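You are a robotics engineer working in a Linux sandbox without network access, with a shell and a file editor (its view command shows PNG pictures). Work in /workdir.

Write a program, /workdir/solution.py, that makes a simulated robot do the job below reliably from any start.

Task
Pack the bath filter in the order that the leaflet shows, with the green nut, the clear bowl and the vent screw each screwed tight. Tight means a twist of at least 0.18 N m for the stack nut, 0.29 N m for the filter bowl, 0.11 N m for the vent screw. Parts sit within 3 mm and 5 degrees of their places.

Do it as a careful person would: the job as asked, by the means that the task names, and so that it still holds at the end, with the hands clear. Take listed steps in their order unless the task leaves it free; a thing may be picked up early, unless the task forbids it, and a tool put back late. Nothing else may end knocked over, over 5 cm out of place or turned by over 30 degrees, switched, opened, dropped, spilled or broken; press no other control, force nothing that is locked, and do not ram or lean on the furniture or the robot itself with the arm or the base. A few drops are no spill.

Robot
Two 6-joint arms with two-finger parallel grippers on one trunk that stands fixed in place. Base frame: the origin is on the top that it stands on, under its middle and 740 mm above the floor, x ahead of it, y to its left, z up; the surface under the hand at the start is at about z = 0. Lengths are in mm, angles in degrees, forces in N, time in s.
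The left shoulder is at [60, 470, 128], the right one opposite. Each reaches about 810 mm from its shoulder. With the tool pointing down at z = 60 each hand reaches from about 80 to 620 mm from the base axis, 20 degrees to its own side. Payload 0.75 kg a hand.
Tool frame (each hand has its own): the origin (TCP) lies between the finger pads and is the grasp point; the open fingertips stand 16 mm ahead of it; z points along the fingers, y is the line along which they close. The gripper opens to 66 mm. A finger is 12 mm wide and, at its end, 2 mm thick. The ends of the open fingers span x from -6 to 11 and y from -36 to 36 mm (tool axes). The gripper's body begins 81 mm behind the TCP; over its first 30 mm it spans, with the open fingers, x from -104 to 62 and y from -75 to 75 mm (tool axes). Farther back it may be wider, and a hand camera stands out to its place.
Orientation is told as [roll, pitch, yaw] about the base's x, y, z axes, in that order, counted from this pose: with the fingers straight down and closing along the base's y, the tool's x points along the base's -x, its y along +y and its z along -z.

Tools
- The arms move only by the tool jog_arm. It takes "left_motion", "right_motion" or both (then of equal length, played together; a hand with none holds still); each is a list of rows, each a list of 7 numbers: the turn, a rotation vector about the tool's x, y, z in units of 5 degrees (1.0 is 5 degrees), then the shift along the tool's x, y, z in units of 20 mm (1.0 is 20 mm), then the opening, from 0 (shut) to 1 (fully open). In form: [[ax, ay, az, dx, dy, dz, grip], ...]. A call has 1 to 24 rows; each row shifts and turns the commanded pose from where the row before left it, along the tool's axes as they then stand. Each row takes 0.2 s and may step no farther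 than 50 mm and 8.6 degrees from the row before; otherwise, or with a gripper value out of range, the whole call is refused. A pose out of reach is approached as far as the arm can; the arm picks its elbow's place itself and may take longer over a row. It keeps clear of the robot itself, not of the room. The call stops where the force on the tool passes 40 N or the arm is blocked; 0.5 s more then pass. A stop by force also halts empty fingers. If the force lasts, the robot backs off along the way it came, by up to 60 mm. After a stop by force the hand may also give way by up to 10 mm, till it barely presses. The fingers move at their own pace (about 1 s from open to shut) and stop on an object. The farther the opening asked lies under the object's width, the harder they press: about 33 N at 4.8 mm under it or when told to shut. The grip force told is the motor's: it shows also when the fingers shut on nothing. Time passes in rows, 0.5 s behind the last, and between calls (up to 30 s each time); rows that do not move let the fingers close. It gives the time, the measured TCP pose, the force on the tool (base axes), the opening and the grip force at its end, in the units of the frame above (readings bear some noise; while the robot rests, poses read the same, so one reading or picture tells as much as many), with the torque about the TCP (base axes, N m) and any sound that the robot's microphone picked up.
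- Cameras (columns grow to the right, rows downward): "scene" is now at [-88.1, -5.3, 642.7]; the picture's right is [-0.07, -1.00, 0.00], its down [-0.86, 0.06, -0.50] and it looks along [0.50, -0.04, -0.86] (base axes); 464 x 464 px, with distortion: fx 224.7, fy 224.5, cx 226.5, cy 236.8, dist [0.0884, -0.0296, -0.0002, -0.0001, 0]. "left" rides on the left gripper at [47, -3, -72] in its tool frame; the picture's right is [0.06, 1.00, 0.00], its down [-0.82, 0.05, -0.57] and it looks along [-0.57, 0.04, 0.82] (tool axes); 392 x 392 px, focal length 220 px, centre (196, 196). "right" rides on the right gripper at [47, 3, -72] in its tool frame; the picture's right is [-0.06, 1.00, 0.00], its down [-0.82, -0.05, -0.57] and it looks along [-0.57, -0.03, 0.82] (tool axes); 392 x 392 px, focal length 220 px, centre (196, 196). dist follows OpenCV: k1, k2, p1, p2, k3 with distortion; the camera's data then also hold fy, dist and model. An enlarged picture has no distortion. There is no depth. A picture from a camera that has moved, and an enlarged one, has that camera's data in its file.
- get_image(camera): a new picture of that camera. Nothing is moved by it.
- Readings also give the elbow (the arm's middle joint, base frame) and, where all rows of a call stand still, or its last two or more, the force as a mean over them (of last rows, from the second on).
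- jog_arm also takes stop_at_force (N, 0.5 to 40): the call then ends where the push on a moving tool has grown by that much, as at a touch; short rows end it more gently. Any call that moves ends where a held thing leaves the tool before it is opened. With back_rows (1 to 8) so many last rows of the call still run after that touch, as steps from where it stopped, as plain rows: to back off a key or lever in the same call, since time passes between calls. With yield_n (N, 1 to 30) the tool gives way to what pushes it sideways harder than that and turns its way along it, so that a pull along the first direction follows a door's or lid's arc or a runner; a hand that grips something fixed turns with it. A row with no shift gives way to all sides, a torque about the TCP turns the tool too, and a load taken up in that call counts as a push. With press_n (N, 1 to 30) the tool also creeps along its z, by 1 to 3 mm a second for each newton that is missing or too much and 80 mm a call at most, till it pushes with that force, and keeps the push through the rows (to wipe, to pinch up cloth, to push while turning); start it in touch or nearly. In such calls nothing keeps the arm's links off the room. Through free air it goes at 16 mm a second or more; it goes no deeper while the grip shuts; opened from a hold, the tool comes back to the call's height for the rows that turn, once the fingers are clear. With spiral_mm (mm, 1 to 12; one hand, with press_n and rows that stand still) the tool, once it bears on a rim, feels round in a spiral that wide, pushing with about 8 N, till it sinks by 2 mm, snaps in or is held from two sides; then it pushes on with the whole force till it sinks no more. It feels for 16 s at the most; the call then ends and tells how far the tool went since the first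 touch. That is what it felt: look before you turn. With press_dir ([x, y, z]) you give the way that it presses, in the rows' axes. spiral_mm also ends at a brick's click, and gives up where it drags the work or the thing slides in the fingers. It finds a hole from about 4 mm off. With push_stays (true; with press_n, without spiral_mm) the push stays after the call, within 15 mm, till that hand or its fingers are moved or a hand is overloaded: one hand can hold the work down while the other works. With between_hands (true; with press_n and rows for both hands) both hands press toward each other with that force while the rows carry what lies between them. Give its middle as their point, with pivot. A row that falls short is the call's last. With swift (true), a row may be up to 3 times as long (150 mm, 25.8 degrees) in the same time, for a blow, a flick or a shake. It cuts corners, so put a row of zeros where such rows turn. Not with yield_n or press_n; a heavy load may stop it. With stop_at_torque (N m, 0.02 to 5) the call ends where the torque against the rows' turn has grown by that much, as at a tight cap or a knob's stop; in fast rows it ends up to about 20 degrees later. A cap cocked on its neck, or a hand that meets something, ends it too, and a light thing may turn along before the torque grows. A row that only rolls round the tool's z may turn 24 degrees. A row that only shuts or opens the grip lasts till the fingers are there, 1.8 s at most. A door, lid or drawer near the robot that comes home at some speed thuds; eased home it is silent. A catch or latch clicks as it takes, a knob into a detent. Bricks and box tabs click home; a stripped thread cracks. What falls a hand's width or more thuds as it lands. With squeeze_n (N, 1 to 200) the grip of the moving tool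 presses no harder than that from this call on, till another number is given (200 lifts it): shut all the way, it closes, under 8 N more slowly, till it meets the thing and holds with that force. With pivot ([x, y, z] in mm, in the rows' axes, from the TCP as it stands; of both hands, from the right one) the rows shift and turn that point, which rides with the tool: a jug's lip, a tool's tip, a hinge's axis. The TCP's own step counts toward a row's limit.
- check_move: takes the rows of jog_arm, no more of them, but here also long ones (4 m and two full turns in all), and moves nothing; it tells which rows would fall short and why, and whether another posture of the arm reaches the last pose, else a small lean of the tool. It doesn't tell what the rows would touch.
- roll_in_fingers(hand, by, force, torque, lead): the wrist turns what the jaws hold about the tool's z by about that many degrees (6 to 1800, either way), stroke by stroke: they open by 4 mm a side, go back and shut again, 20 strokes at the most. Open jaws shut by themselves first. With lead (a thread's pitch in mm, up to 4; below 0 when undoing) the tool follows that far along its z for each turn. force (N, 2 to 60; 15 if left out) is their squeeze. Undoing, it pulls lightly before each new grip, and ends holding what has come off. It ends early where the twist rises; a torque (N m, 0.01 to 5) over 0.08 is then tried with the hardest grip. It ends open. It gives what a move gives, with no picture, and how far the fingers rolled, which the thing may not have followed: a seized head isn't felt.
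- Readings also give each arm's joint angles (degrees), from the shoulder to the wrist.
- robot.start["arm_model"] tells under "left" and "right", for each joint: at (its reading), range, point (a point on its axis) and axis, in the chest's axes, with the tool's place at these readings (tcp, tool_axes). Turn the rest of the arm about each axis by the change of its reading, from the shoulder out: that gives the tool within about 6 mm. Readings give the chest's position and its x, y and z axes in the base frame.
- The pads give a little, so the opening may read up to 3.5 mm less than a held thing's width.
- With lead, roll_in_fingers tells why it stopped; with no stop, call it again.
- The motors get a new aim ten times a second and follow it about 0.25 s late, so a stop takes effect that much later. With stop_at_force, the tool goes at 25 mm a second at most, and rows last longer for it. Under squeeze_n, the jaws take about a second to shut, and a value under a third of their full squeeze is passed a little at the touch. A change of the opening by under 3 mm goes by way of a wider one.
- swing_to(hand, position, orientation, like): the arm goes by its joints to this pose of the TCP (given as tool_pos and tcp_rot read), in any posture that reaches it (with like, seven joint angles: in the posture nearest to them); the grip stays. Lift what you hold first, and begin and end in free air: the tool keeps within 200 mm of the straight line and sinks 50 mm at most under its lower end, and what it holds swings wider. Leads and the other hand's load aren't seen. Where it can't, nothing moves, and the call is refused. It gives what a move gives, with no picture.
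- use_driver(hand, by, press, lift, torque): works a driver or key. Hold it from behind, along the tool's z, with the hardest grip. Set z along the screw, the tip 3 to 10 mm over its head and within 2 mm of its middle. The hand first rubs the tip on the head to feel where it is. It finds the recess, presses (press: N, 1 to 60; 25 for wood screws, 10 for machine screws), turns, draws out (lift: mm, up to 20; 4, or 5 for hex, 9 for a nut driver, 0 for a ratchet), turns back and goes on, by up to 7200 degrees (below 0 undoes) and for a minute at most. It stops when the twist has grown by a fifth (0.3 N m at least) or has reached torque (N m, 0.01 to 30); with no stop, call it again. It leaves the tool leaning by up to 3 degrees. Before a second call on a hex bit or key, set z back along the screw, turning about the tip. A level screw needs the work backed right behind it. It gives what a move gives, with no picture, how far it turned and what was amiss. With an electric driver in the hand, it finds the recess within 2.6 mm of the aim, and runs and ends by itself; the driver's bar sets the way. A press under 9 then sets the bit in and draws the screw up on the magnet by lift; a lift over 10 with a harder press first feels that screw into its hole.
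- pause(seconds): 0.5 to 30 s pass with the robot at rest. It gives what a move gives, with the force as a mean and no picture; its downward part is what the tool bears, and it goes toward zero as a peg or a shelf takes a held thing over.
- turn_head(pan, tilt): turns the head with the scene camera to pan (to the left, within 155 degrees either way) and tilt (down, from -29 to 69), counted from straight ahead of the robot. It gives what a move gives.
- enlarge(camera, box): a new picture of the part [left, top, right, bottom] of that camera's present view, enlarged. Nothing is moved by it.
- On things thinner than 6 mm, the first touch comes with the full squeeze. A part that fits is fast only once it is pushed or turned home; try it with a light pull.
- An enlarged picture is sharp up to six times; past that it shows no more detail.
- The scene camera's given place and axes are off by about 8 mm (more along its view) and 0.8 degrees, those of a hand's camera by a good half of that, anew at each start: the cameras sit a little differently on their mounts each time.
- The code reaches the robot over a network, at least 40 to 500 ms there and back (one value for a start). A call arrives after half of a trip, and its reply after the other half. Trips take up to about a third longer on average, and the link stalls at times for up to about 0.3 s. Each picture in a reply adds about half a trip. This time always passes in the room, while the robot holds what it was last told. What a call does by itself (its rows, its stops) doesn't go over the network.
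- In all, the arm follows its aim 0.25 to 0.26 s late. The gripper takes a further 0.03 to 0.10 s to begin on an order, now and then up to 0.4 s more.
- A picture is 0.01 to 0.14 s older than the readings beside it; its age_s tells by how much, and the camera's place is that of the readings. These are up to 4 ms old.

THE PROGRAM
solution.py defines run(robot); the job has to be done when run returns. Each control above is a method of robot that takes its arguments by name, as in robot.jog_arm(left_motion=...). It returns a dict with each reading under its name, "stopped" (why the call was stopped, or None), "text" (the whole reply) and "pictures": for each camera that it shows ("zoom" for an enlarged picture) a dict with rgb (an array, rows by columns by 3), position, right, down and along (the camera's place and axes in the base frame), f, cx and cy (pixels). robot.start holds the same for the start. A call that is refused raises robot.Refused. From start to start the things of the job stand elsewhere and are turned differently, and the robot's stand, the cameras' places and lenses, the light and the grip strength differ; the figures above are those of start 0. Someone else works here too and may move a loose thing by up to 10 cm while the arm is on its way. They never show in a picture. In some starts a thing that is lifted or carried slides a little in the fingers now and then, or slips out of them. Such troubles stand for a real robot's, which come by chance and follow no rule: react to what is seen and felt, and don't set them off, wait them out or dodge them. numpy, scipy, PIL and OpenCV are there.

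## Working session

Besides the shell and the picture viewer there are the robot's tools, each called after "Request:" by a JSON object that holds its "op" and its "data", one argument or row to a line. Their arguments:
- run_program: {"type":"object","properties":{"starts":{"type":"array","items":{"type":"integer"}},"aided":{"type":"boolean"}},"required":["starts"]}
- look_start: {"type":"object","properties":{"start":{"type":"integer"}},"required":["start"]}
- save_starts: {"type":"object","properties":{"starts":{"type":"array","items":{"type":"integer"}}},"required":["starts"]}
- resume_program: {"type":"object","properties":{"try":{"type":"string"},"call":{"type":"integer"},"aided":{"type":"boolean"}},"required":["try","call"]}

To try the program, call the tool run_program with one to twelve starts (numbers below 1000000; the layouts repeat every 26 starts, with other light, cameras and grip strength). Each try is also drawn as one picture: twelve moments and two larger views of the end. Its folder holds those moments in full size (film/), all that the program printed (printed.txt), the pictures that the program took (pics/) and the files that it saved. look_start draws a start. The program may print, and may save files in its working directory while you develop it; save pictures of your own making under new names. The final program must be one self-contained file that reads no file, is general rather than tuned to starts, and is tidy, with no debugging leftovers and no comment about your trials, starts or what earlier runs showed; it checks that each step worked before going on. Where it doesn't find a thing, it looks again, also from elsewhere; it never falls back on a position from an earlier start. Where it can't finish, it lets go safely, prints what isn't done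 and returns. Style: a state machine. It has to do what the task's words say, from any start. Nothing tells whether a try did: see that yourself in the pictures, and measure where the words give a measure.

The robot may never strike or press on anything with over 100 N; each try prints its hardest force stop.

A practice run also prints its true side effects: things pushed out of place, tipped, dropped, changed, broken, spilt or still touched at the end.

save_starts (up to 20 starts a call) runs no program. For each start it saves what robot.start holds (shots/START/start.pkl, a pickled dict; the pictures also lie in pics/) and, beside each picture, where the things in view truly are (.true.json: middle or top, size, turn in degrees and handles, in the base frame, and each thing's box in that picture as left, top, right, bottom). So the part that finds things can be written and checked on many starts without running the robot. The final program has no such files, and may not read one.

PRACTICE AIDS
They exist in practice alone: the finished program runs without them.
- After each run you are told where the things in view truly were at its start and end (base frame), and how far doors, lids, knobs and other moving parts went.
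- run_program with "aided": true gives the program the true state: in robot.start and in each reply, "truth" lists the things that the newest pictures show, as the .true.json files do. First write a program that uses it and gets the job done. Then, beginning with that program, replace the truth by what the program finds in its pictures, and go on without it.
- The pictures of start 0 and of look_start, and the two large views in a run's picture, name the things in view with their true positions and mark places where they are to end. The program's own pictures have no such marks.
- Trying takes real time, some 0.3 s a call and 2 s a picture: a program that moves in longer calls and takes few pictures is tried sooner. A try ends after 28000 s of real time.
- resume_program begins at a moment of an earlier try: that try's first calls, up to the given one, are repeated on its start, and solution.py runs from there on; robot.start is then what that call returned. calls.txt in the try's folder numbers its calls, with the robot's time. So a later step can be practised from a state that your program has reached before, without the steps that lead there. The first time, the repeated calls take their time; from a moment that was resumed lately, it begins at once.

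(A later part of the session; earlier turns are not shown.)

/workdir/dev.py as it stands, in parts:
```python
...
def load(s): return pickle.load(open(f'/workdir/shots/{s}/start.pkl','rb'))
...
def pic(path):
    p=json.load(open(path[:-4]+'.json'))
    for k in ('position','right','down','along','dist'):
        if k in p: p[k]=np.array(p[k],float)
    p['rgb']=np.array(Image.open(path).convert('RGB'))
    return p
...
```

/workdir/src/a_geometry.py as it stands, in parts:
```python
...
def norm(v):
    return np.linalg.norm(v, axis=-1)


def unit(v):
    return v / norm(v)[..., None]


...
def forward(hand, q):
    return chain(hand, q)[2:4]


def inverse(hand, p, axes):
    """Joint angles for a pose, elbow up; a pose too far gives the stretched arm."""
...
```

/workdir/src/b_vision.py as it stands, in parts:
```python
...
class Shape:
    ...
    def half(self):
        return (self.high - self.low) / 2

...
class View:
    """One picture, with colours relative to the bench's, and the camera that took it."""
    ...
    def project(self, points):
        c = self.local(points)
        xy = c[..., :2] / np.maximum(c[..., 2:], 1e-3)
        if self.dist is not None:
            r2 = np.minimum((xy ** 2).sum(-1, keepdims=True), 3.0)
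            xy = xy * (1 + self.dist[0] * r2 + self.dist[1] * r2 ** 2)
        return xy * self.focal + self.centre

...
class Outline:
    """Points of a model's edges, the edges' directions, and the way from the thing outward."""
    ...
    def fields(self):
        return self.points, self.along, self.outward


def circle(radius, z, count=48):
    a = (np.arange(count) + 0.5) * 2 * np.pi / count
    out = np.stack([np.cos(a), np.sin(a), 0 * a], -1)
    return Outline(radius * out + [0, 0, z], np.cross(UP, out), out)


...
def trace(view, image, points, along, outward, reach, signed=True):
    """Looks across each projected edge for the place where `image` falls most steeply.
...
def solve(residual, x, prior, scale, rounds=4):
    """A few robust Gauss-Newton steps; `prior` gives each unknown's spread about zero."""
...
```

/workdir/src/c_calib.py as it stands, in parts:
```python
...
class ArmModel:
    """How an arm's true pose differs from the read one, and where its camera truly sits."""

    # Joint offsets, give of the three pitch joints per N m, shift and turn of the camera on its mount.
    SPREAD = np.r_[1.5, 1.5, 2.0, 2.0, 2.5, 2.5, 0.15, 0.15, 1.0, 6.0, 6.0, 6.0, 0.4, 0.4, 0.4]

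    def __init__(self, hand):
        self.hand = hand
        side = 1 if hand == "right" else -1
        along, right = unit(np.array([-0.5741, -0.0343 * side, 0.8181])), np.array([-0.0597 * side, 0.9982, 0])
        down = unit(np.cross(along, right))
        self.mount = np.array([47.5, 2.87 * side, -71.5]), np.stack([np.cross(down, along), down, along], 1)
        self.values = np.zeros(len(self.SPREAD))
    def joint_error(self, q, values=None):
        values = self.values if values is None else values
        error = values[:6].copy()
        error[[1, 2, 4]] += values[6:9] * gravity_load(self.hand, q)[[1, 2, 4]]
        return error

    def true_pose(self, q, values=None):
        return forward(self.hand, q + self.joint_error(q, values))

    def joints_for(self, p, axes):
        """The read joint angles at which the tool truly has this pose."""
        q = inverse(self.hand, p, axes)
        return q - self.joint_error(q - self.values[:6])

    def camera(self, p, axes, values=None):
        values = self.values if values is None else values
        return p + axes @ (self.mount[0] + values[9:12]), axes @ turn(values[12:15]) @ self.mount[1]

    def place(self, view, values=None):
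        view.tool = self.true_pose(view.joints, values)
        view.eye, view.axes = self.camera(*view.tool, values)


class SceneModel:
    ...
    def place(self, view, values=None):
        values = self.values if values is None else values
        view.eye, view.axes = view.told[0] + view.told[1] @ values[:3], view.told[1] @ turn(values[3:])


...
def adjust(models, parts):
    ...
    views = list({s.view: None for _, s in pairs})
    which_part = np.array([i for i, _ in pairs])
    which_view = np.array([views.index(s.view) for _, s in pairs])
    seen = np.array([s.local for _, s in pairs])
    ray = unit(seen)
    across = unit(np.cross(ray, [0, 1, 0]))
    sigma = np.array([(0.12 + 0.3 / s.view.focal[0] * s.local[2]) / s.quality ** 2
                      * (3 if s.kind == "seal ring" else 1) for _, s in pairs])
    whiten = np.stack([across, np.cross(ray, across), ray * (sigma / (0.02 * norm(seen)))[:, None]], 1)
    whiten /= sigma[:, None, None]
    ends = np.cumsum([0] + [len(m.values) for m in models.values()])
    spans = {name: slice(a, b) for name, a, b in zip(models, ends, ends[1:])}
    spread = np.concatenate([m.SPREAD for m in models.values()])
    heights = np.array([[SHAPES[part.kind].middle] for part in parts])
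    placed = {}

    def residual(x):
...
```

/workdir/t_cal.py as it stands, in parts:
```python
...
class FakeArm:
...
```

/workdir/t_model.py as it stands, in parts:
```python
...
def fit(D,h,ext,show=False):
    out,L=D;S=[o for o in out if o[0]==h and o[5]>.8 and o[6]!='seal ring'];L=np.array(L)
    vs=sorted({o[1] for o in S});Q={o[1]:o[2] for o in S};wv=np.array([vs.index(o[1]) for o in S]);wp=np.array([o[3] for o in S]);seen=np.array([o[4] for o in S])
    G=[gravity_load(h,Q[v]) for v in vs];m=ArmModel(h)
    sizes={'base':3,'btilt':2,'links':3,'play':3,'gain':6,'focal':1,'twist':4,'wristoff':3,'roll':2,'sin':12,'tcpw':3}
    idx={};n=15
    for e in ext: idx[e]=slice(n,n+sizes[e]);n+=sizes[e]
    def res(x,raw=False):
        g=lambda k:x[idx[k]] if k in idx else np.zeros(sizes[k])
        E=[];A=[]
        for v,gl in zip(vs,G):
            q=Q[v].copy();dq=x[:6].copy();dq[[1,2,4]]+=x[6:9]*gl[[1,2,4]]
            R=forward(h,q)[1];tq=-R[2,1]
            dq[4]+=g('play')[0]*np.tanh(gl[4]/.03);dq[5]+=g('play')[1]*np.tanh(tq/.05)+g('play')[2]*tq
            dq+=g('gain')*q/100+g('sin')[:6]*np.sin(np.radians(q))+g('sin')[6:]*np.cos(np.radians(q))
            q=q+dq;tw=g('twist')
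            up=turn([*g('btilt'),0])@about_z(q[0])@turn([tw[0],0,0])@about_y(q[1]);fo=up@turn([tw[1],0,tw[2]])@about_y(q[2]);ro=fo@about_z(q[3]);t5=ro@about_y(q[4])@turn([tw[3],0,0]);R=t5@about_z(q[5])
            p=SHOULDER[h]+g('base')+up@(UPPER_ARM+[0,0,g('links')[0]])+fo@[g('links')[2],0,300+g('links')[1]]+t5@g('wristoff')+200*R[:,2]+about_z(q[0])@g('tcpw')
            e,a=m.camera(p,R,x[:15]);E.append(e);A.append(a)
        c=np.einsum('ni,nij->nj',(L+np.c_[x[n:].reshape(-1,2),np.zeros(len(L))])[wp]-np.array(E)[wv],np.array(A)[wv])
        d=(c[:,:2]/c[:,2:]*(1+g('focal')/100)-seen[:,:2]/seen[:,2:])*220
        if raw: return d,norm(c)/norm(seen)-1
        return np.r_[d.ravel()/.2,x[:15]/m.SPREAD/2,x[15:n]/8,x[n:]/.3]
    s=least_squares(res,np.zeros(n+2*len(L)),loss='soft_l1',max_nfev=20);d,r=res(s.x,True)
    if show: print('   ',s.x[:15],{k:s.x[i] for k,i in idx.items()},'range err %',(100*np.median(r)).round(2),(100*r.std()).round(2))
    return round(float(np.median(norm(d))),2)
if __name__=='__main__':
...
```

```bash
cd /workdir; python3 - <<'E'
s=open('t_model.py').read()
s=s.replace("s=least_squares(res,np.zeros(n+2*len(L)),loss='soft_l1',max_nfev=20);","s=least_squares(res,np.zeros(n+2*len(L)),method='lm');s=least_squares(res,s.x,loss='soft_l1',max_nfev=30,x_scale='jac');")
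s=s.replace("    return round(float(np.median(norm(d))),2)","    if show: print('      per view',[round(float(np.median(norm(d[wv==k]))),1) for k in range(len(vs))])\n    return round(float(np.median(norm(d))),2)")
open('t_model.py','w').write(s)
E
OMP_NUM_THREADS=1 timeout 570 python3 t_model.py "[[]]" 1;OMP_NUM_THREADS=1 timeout 570 python3 t_model.py "[['base'],['btilt'],['links'],['play'],['gain'],['focal'],['twist'],['wristoff'],['tcpw']]"
```

```text
    [-1.46  0.01 -1.07  2.01  2.36 -1.54  0.02  0.22 -0.03 -1.12  4.69 -0.59 -0.36  0.09 -0.05] {} range err % -1.16 3.69
      per view [0.4, 0.4, 0.3, 0.1, 0.4, 0.4, 0.2, 0.2, 0.1, 0.3, 0.3, 0.3, 0.3, 0.3, 0.2, 0.3, 0.4, 0.3]
    [-0.62 -0.99  1.34 -0.15 -1.59 -1.08  0.06 -0.3   1.02 -8.46 -2.72  9.   -0.14 -0.18 -0.02] {} range err % -2.84 2.41
      per view [0.2, 0.2, 0.3, 0.2, 0.3, 0.3, 0.1, 0.2, 0.2, 0.3, 0.6, 0.4, 0.2, 0.2, 0.3, 0.2, 0.1, 0.2]
    [-0.13 -0.23  0.54  0.93 -0.39  0.12  0.02 -0.14  0.13  4.68  0.56 -7.54  0.02  0.15  0.  ] {} range err % -2.71 3.48
      per view [0.2, 0.1, 0.1, 0.1, 0.3, 0.2, 0.1, 0.1, 0.1, 0.1, 0.1, 0.2, 0.1, 0.1, 0.4, 0.2, 0.1, 0.1]
    [-0.87  2.33 -1.61  5.36  3.39 -5.69 -0.16  0.26 -0.83  2.27  5.19 -0.01 -0.22 -0.07 -0.12] {} range err % -4.07 3.12
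      per view [0.3, 0.3, 0.3, 0.3, 0.5, 0.3, 0.7, 0.3, 0.6, 0.5, 1.4, 0.2, 0.6, 0.2, 0.6, 0.5, 0.3, 0.2]
    [-0.19  0.09  0.26  0.61  0.42 -0.46 -0.01 -0.12  0.11  1.31 -3.15 -2.39 -0.26  0.18 -0.  ] {} range err % -3.67 3.62
      per view [0.1, 0.3, 0.1, 0.1, 0.1, 0.2, 0.1, 0.1, 0.1, 0.1, 0.1, 0.1, 0.2, 0.1, 0.2, 0.1, 0.2, 0.2]
    [ 0.46  1.11 -0.37  0.6   1.64  3.79 -0.08  0.17 -1.13  7.58  0.66 -9.05 -0.1   0.21  0.07] {} range err % -2.11 2.77
      per view [0.3, 0.2, 0.4, 0.1, 0.2, 0.4, 0.4, 0.2, 0.5, 0.4, 0.5, 0.4, 0.3, 0.2, 0.3, 0.3, 0.3, 0.2]
[] [0.25, 0.23, 0.15, 0.34, 0.15, 0.28]
['base'] [0.19, 0.14, 0.15, 0.22, 0.15, 0.19]
['btilt'] [0.21, 0.19, 0.15, 0.31, 0.14, 0.24]
['links'] [0.22, 0.19, 0.13, 0.32, 0.15, 0.21]
['play'] [0.24, 0.24, 0.14, 0.36, 0.14, 0.27]
['gain'] [0.23, 0.21, 0.13, 0.34, 0.14, 0.23]
['focal'] [0.25, 0.23, 0.15, 0.35, 0.15, 0.28]
['twist'] [0.21, 0.23, 0.12, 0.36, 0.14, 0.23]
['wristoff'] [0.26, 0.24, 0.12, 0.35, 0.15, 0.3]
['tcpw'] [0.26, 0.26, 0.12, 0.33, 0.14, 0.3]
```

```bash
cd /workdir; OMP_NUM_THREADS=1 timeout 570 python3 t_model.py "[['base']]" 1 | grep -v "per view";OMP_NUM_THREADS=1 timeout 570 python3 t_model.py "[['base',x] for x in ('btilt','links','play','gain','focal','twist','wristoff','tcpw','sin')]"
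```

```text
    [-0.68 -0.4   0.1   2.12  2.28 -1.41  0.04  0.01  0.13 -1.18  4.68 -0.46 -0.38  0.08 -0.05] {'base': array([ 8.65, -1.59, -0.32])} range err % -1.27 3.67
    [-0.08 -0.28  0.64 -0.1  -1.67 -1.06  0.01 -0.2   0.24 -8.31 -2.62  5.11 -0.13 -0.18 -0.02] {'base': array([-6.95,  0.37, -2.15])} range err % -2.55 2.41
    [-0.27 -0.03  0.02  0.9  -0.44  0.09  0.01 -0.02  0.3   4.71  0.66 -6.04  0.05  0.15  0.  ] {'base': array([-1.71,  0.07,  2.3 ])} range err % -2.57 3.51
    [-1.71  0.72 -0.46  5.22  3.65 -5.7  -0.04  0.13 -0.04  1.53  5.46  4.15 -0.15 -0.02 -0.12] {'base': array([12.37, -2.45, -0.49])} range err % -4.72 3.11
    [-0.22  0.13  0.22  0.61  0.38 -0.47 -0.02 -0.11  0.16  1.33 -3.15 -1.98 -0.26  0.18 -0.  ] {'base': array([-0.45, -0.07,  0.71])} range err % -3.64 3.62
    [-0.25 -0.15  0.39  0.52  1.93  3.78  0.01  0.07 -0.17  7.35  0.87 -4.47 -0.06  0.18  0.07] {'base': array([ 9.8 , -0.48,  0.02])} range err % -2.63 2.74
['base'] [0.19, 0.14, 0.15, 0.22, 0.15, 0.19]
['base', 'btilt'] [0.17, 0.13, 0.14, 0.22, 0.14, 0.19]
['base', 'links'] [0.15, 0.15, 0.13, 0.23, 0.15, 0.17]
['base', 'play'] [0.19, 0.14, 0.14, 0.23, 0.14, 0.2]
['base', 'gain'] [0.17, 0.14, 0.13, 0.22, 0.14, 0.18]
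['base', 'focal'] [0.19, 0.14, 0.14, 0.22, 0.15, 0.2]
['base', 'twist'] [0.15, 0.13, 0.14, 0.2, 0.14, 0.15]
['base', 'wristoff'] [0.19, 0.13, 0.13, 0.23, 0.14, 0.18]
['base', 'tcpw'] [0.19, 0.13, 0.13, 0.23, 0.14, 0.19]
['base', 'sin'] [0.17, 0.14, 0.13, 0.23, 0.14, 0.17]
```

```bash
cd /workdir; cat > t_fing.py <<'E'
from t_cal import *
from PIL import Image
cams={('6','right'):[-1.18,4.68,-0.46,-0.38,0.08,-0.05],('6','left'):[-8.31,-2.62,5.11,-0.13,-0.18,-0.02],('9','right'):[4.71,0.66,-6.04,0.05,0.15,0],('9','left'):[1.53,5.46,4.15,-0.15,-0.02,-0.12],('24','right'):[1.33,-3.15,-1.98,-0.26,0.18,0],('24','left'):[7.35,0.87,-4.47,-0.06,0.18,0.07]}
ims=[]
for (s,h),c in cams.items():
    log=pickle.load(open(f'runs/006_start{s}/log.pkl','rb'));m=ArmModel(h);m.values[9:15]=c
    Ps=[e[4]['pictures'][h] for e in log[1:] if e[0]==h];P=dict(Ps[0]);P['rgb']=np.percentile([p['rgb'] for p in Ps],70,axis=0)
    v=View(P,h);v.eye,v.axes=m.camera(np.zeros(3),np.eye(3))
    K=4;im=cv2.resize(np.clip(P['rgb']*1.5,0,255).astype(np.uint8),None,fx=K,fy=K,interpolation=cv2.INTER_CUBIC)
    for sd in (-1,1):
        pts=np.array([[6+.355*40,35+.25*40,-24],[6,35,16],[6,33,16],[-6,33,16],[-6-.3*40,33,-24]])*[1,sd,1]
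        cv2.polylines(im,[np.int32((v.project(pts)*K-.5)*16)],False,(255,0,0),1,cv2.LINE_AA,4)
    ims.append(im[115*K:215*K,60*K:(60+270)*K][:,np.r_[0:360,720:1080]])
Image.fromarray(np.vstack([np.hstack(ims[i:i+2]) for i in (0,2,4)])).save('v/a.png')
E
python3 t_fing.py
```

```text
(no output)
```

View /workdir/v/a.png

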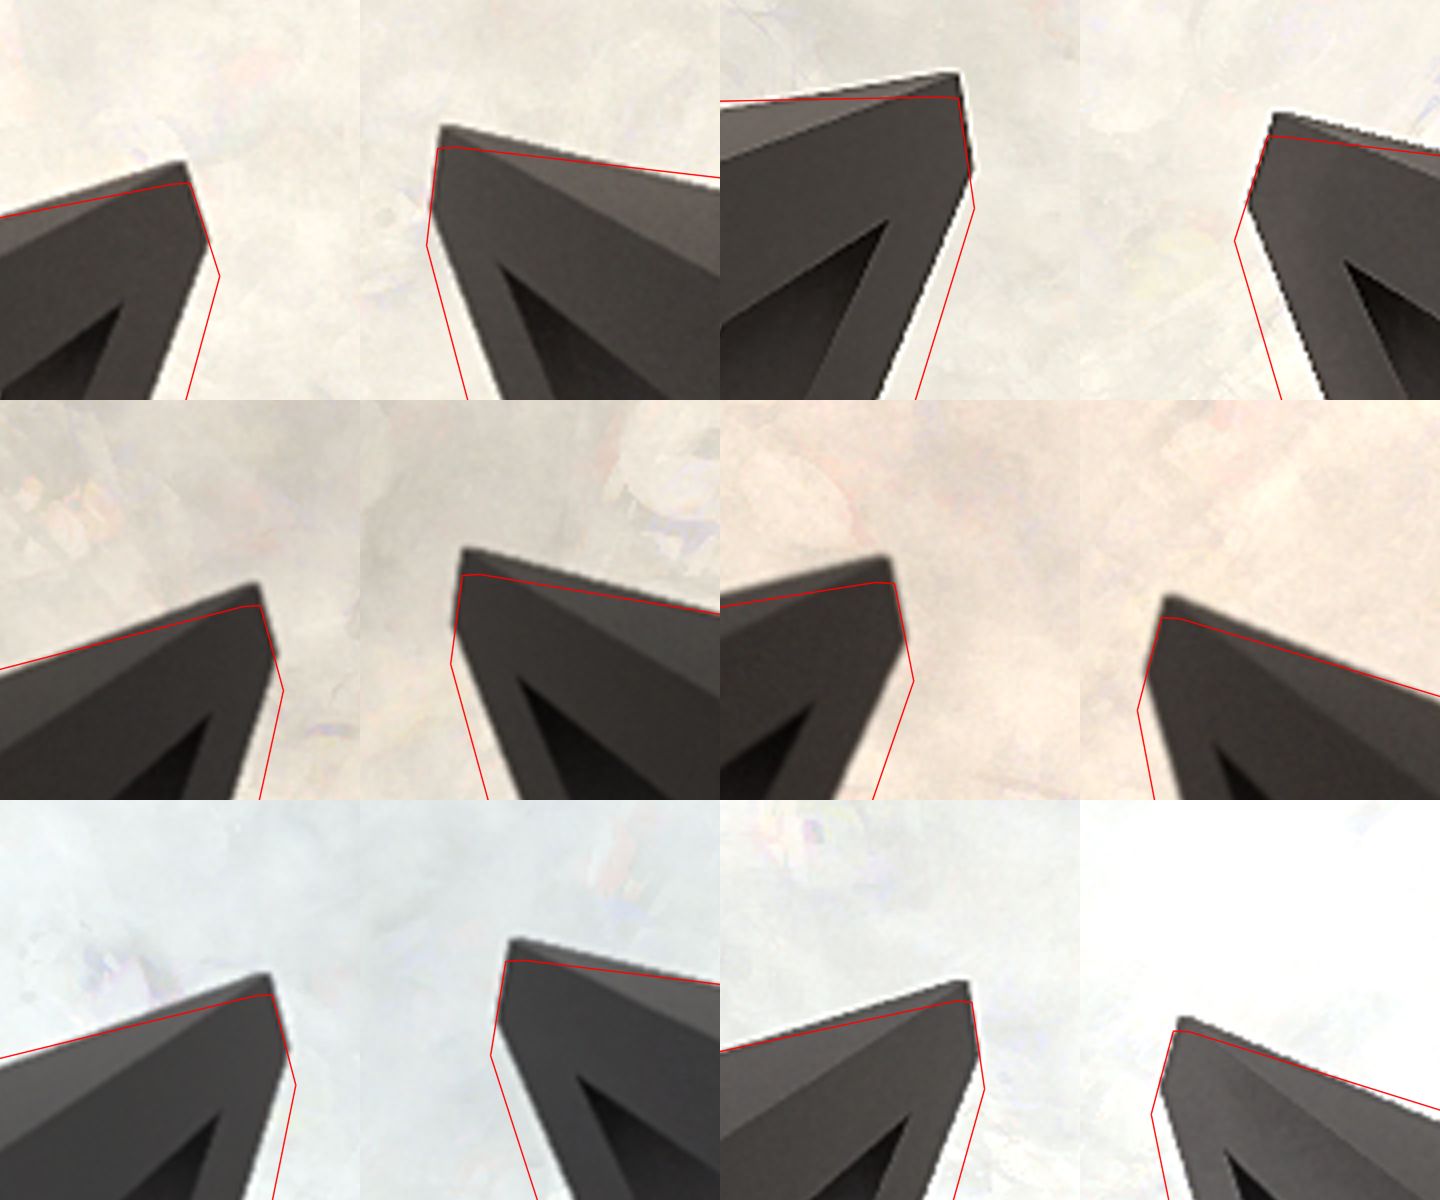

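```bash
cd /workdir; cat > t_fing2.py <<'E'
exec(open('t_fing.py').read().split('ims=[]')[0])
V=[]
for (s,h),c in cams.items():
    log=pickle.load(open(f'runs/006_start{s}/log.pkl','rb'));m=ArmModel(h);m.values[9:15]=c
    Ps=[e[4]['pictures'][h] for e in log[1:] if e[0]==h];P=dict(Ps[0]);P['rgb']=np.percentile([p['rgb'] for p in Ps],60,axis=0)
    v=View(P,h);v.eye,v.axes=m.camera(np.zeros(3),np.eye(3));v.img=-v.rgb.mean(2)/80;V.append(v)
def seg(a,b,out,n): 
    t=np.linspace(.15,.85,n)[:,None];a=np.array(a);b=np.array(b);return Outline(a+t*(b-a),np.tile(unit(b-a),(n,1)),np.tile(out,(n,1)))
def model(x):
    xa,xb,z,s1,t1,s2=x
    o=seg([xa,33,z],[xb,33,z],[0,-1,0],8)+seg([xb,33,z],[xb-s2*30,33,z-30],[-1,0,0],12)+seg([xa,34.5,z],[xa+s1*30,34.5+t1*30,z-30],[1,0,0],12)
    return o+Outline(*(f*[1,-1,1] for f in o.fields()))
x=np.array([8.5,-1.5,16,.3,.25,.2])
for reach in (8,4,2,2):
    o=model(x);F=[trace(v,v.img,*o.fields(),reach) for v in V]
    f=lambda x:np.concatenate([((v.project(model(x).points)-u)*n).sum(1) for v,(u,n,_) in zip(V,F)])
    s=least_squares(f,x,loss='soft_l1');x=s.x;print(x.round(3),np.median(abs(s.fun)))
o=model(x)
for v,(u,n,_) in zip(V,F):
    s=least_squares(lambda d:((v.project(o.points-d)-u)*n).sum(1),np.zeros(3),loss='soft_l1');print(s.x,np.median(abs(s.fun)))
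E
python3 t_fing2.py
python3 - <<'E'
s=open('/workdir/src/c_calib.py').read()
s=s.replace("""    # Joint offsets, give of the three pitch joints per N m, shift and turn of the camera on its mount.
    SPREAD = np.r_[1.5, 1.5, 2.0, 2.0, 2.5, 2.5, 0.15, 0.15, 1.0, 6.0, 6.0, 6.0, 0.4, 0.4, 0.4]""","""    # Joint offsets, give of the three pitch joints per N m, shift and turn of the camera, shift of the foot.
    SPREAD = np.r_[0.8, 0.5, 0.6, 3.0, 3.0, 3.0, 0.04, 0.1, 0.25, 6.0, 6.0, 6.0, 0.3, 0.3, 0.3, 9.0, 2.5, 2.5]""")
s=s.replace("""        return forward(self.hand, q + self.joint_error(q, values))""","""        values = self.values if values is None else values
        p, axes = forward(self.hand, q + self.joint_error(q, values))
        return p + values[15:], axes""")
s=s.replace("q = inverse(self.hand, p, axes)","q = inverse(self.hand, p - self.values[15:], axes)")
s=s.replace("0.02 * norm(seen)","0.08 * norm(seen)")
open('/workdir/src/c_calib.py','w').write(s)
E
cat > t_head.py <<'E'
from t_cal import *
from PIL import Image
import pickle
# start 6 zooms with calibrated cameras
vals={'right':[-0.68,-0.4,0.1,2.12,2.28,-1.41,0.04,0.01,0.13,-1.18,4.68,-0.46,-0.38,0.08,-0.05,8.65,-1.59,-0.32],'left':[-0.08,-0.28,0.64,-0.1,-1.67,-1.06,0.01,-0.2,0.24,-8.31,-2.62,5.11,-0.13,-0.18,-0.02,-6.95,0.37,-2.15]}
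M={h:ArmModel(h) for h in HANDS}
for h in HANDS: M[h].values=np.array(vals[h])
def hv(P,h):
    v=View(P,h,FakeArm(M[h]));M[h].place(v);return v
def ray(v,u): return unit(v.axes@np.r_[(np.array(u)-v.centre)/v.focal,1])
def tri(*obs):
    A=sum(np.eye(3)-np.outer(ray(v,u),ray(v,u)) for v,u in obs);b=sum((np.eye(3)-np.outer(ray(v,u),ray(v,u)))@v.eye for v,u in obs);return np.linalg.solve(A,b)
log=pickle.load(open('runs/006_start6/log.pkl','rb'))
HV=[hv(e[4]['pictures'][e[0]],e[0]) for e in log[1:]]
Z=hv(dev.pic('runs/007_start6/pics/012_zoom.png'),'left');B=hv(dev.pic('runs/007_start6/pics/024_zoom.png'),'right')
def draw(v,lines,K=3,c=None,half=None):
    im=cv2.resize(np.clip(v.rgb*1.2,0,255).astype(np.uint8),None,fx=K,fy=K,interpolation=cv2.INTER_CUBIC)
    for L in lines:
        for u in v.project(np.array(L,float))*K-.5: cv2.circle(im,tuple(np.int32(u*16)),12,(255,0,0),-1,cv2.LINE_AA,4)
    if c is not None:
        u=np.clip(v.project(np.array(c,float))*K,half,v.size*K-half).astype(int);im=im[u[1]-half[1]:u[1]+half[1],u[0]-half[0]:u[0]+half[0]]
    return im
if __name__=='__main__':
    cx,cy=360,0
    def sq(z): return [[cx+a,cy+b,z] for t in np.linspace(-45,45,19) for a,b in ((t,45),(t,-45),(45,t),(-45,t))]
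    L=[sq(0),sq(35),circle(23,35).points+[cx,cy,0],circle(23,50).points+[cx,cy,0],circle(4,50,12).points+[cx,cy,0],circle(4,155,12).points+[cx,cy,0]]
    b=np.array([349,-249,0]);LB=[circle(28,0).points+b,circle(28,14).points+b,circle(28,124).points+b,circle(9,130,20).points+b]
    ims=[draw(Z,L,3,[360,0,80],np.array([330,440])),draw(HV[19],L,4,[360,0,60],np.array([300,440])),draw(B,LB,3,b+[0,0,65],np.array([200,440]))]
    Image.fromarray(np.hstack(ims)).save('v/a.png')
E
python3 t_head.py
```

```text
[ 8.41 -1.53 16.55  0.21  0.47  0.17] 0.341397432042999
[ 8.42 -1.52 16.55  0.18  0.51  0.17] 0.3605822941329878
[ 8.42 -1.52 16.55  0.18  0.51  0.17] 0.3492767971987796
[ 8.42 -1.52 16.55  0.18  0.51  0.17] 0.3480865344180857
[-0.03 -0.12  0.27] 0.23124948961853758
[ 0.28 -0.21 -0.55] 0.2970394720509374
[-0.09 -0.16 -0.74] 0.2835001430086601
[-0.21  0.16  0.08] 0.266059373033268
[ 0.02 -0.1   0.01] 0.12648632095823276
[-0.17  0.15  1.11] 0.45436906301443414
```

View /workdir/v/a.png

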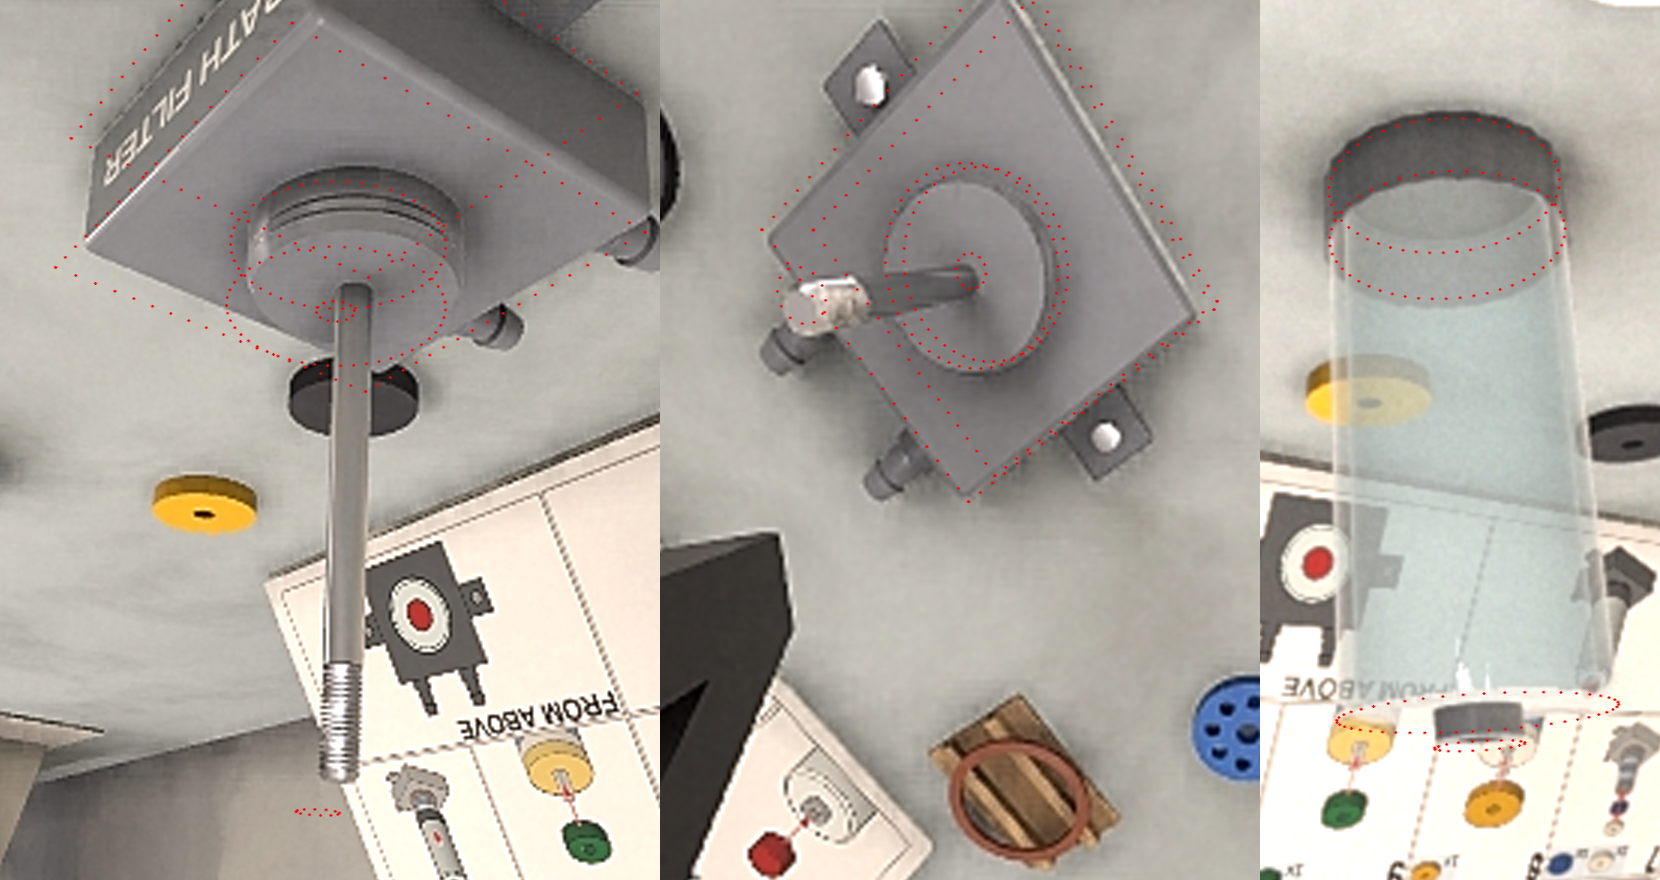

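```bash
cd /workdir; ls; ls src runs; wc -l src/*.py; cat src/a_geometry.py
```

```text
an1.py
an2.py
an3.py
an4.py
an5.py
an6.py
an7.py
dev.py
exp2.py
exp3.py
exp4.py
exp5.py
kin.py
mont.py
montage.py
ov.py
pics
runs
shots
solution.py
src
start0
t_cal.py
t_fing.py
t_fing2.py
t_head.py
t_model.py
v
runs:
002_start1
004_start6
005_start6
006_start24
006_start6
006_start9
007_start6
008_start6
008_start9
009_start9
010_start9
011_start9

src:
a_geometry.py
b_vision.py
c_calib.py
  110 src/a_geometry.py
  312 src/b_vision.py
  170 src/c_calib.py
  592 total
"""Packs the bath filter.

Lengths are in mm and angles in degrees. "True" poses lie in the frame of the bench, as the
cameras see it; "read" poses are what the motors report. A calibration made from the first
pictures turns the one into the other.
"""
from dataclasses import dataclass, field

import cv2
import numpy as np
from scipy import ndimage
from scipy.optimize import least_squares
from scipy.spatial.transform import Rotation

# ---------------------------------------------------------------------------- geometry

UP = np.array([0.0, 0.0, 1.0])
TOOL_DOWN = np.diag([-1.0, 1.0, -1.0])
HANDS = ("right", "left")
SHOULDER = {"left": np.array([60.0, 470.0, 128.0]), "right": np.array([60.0, -470.0, 128.0])}
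UPPER_ARM = np.array([59.6, 0.0, 300.0])
FOREARM = 300.0
WRIST_TO_TCP = 200.0
FINGERTIP = 16.0
FULL_OPENING = 66.0


def norm(v):
    return np.linalg.norm(v, axis=-1)


def unit(v):
    return v / norm(v)[..., None]


def turn(vector):
    """The rotation matrix of a rotation vector."""
    return cv2.Rodrigues(np.radians(np.asarray(vector, float)))[0]


def turn_vector(matrix):
    return np.degrees(Rotation.from_matrix(matrix).as_rotvec())


def about_y(angle):
    c, s = np.cos(np.radians(angle)), np.sin(np.radians(angle))
    return np.array([[c, 0, s], [0, 1, 0], [-s, 0, c]])


def about_z(angle):
    c, s = np.cos(np.radians(angle)), np.sin(np.radians(angle))
    return np.array([[c, -s, 0], [s, c, 0], [0, 0, 1]])


def bearing(v):
    return np.degrees(np.arctan2(v[1], v[0]))


def angle_between(a, b):
    return np.degrees(np.arccos(np.clip(unit(a) @ unit(b), -1, 1)))


def at_height(point, z):
    return np.array([point[0], point[1], z], float)


def leaning(heading, lean):
    """Tool axes with the fingers pointing down and by `lean` toward `heading`, camera behind."""
    return about_z(heading) @ about_y(-lean) @ TOOL_DOWN


def chain(hand, q):
    """Elbow, wrist, TCP, tool axes and the three pitch axes at the six joint angles q."""
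    upper = about_z(q[0]) @ about_y(q[1])
    fore = upper @ about_y(q[2])
    rolled = fore @ about_z(q[3])
    tool = rolled @ about_y(q[4]) @ about_z(q[5])
    elbow = SHOULDER[hand] + upper @ UPPER_ARM
    wrist = elbow + FOREARM * fore[:, 2]
    return elbow, wrist, wrist + WRIST_TO_TCP * tool[:, 2], tool, (upper[:, 1], fore[:, 1], rolled[:, 1])


def forward(hand, q):
    return chain(hand, q)[2:4]


def inverse(hand, p, axes):
    """Joint angles for a pose, elbow up; a pose too far gives the stretched arm."""
    w = p - WRIST_TO_TCP * axes[:, 2] - SHOULDER[hand]
    upper = norm(UPPER_ARM)
    crank = np.degrees(np.arctan2(UPPER_ARM[0], UPPER_ARM[2]))
    bend = np.arccos(np.clip((w @ w - upper ** 2 - FOREARM ** 2) / (2 * upper * FOREARM), -1, 1))
    rise = np.arctan2(np.hypot(w[0], w[1]), w[2]) - np.arctan2(FOREARM * np.sin(bend), upper + FOREARM * np.cos(bend))
    q = [bearing(w), np.degrees(rise) - crank, np.degrees(bend) + crank]
    m = (about_z(q[0]) @ about_y(q[1] + q[2])).T @ axes
    wrist = np.arctan2(m[1, 2], m[0, 2]), np.arccos(np.clip(m[2, 2], -1, 1)), np.arctan2(m[2, 1], -m[2, 0])
    return np.r_[q, np.degrees(wrist)]


def gravity_load(hand, q):
    """Rough torques (N m) that the arm's own weight puts on its joints."""
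    elbow, wrist, _, tool, pitch = chain(hand, q)
    shoulder = SHOULDER[hand]
    masses = np.array([0.8, 0.7, 0.9])
    centres = np.array([(shoulder + elbow) / 2, (elbow + wrist) / 2, wrist + 80 * tool[:, 2]])
    load = np.zeros(6)
    for k, (joint, pivot) in enumerate(((1, shoulder), (2, elbow), (4, wrist))):
        arm = masses[k:] @ (centres[k:] - pivot)
        load[joint] = 0.00981 * (arm[0] * pitch[k][1] - arm[1] * pitch[k][0])
    return load
```

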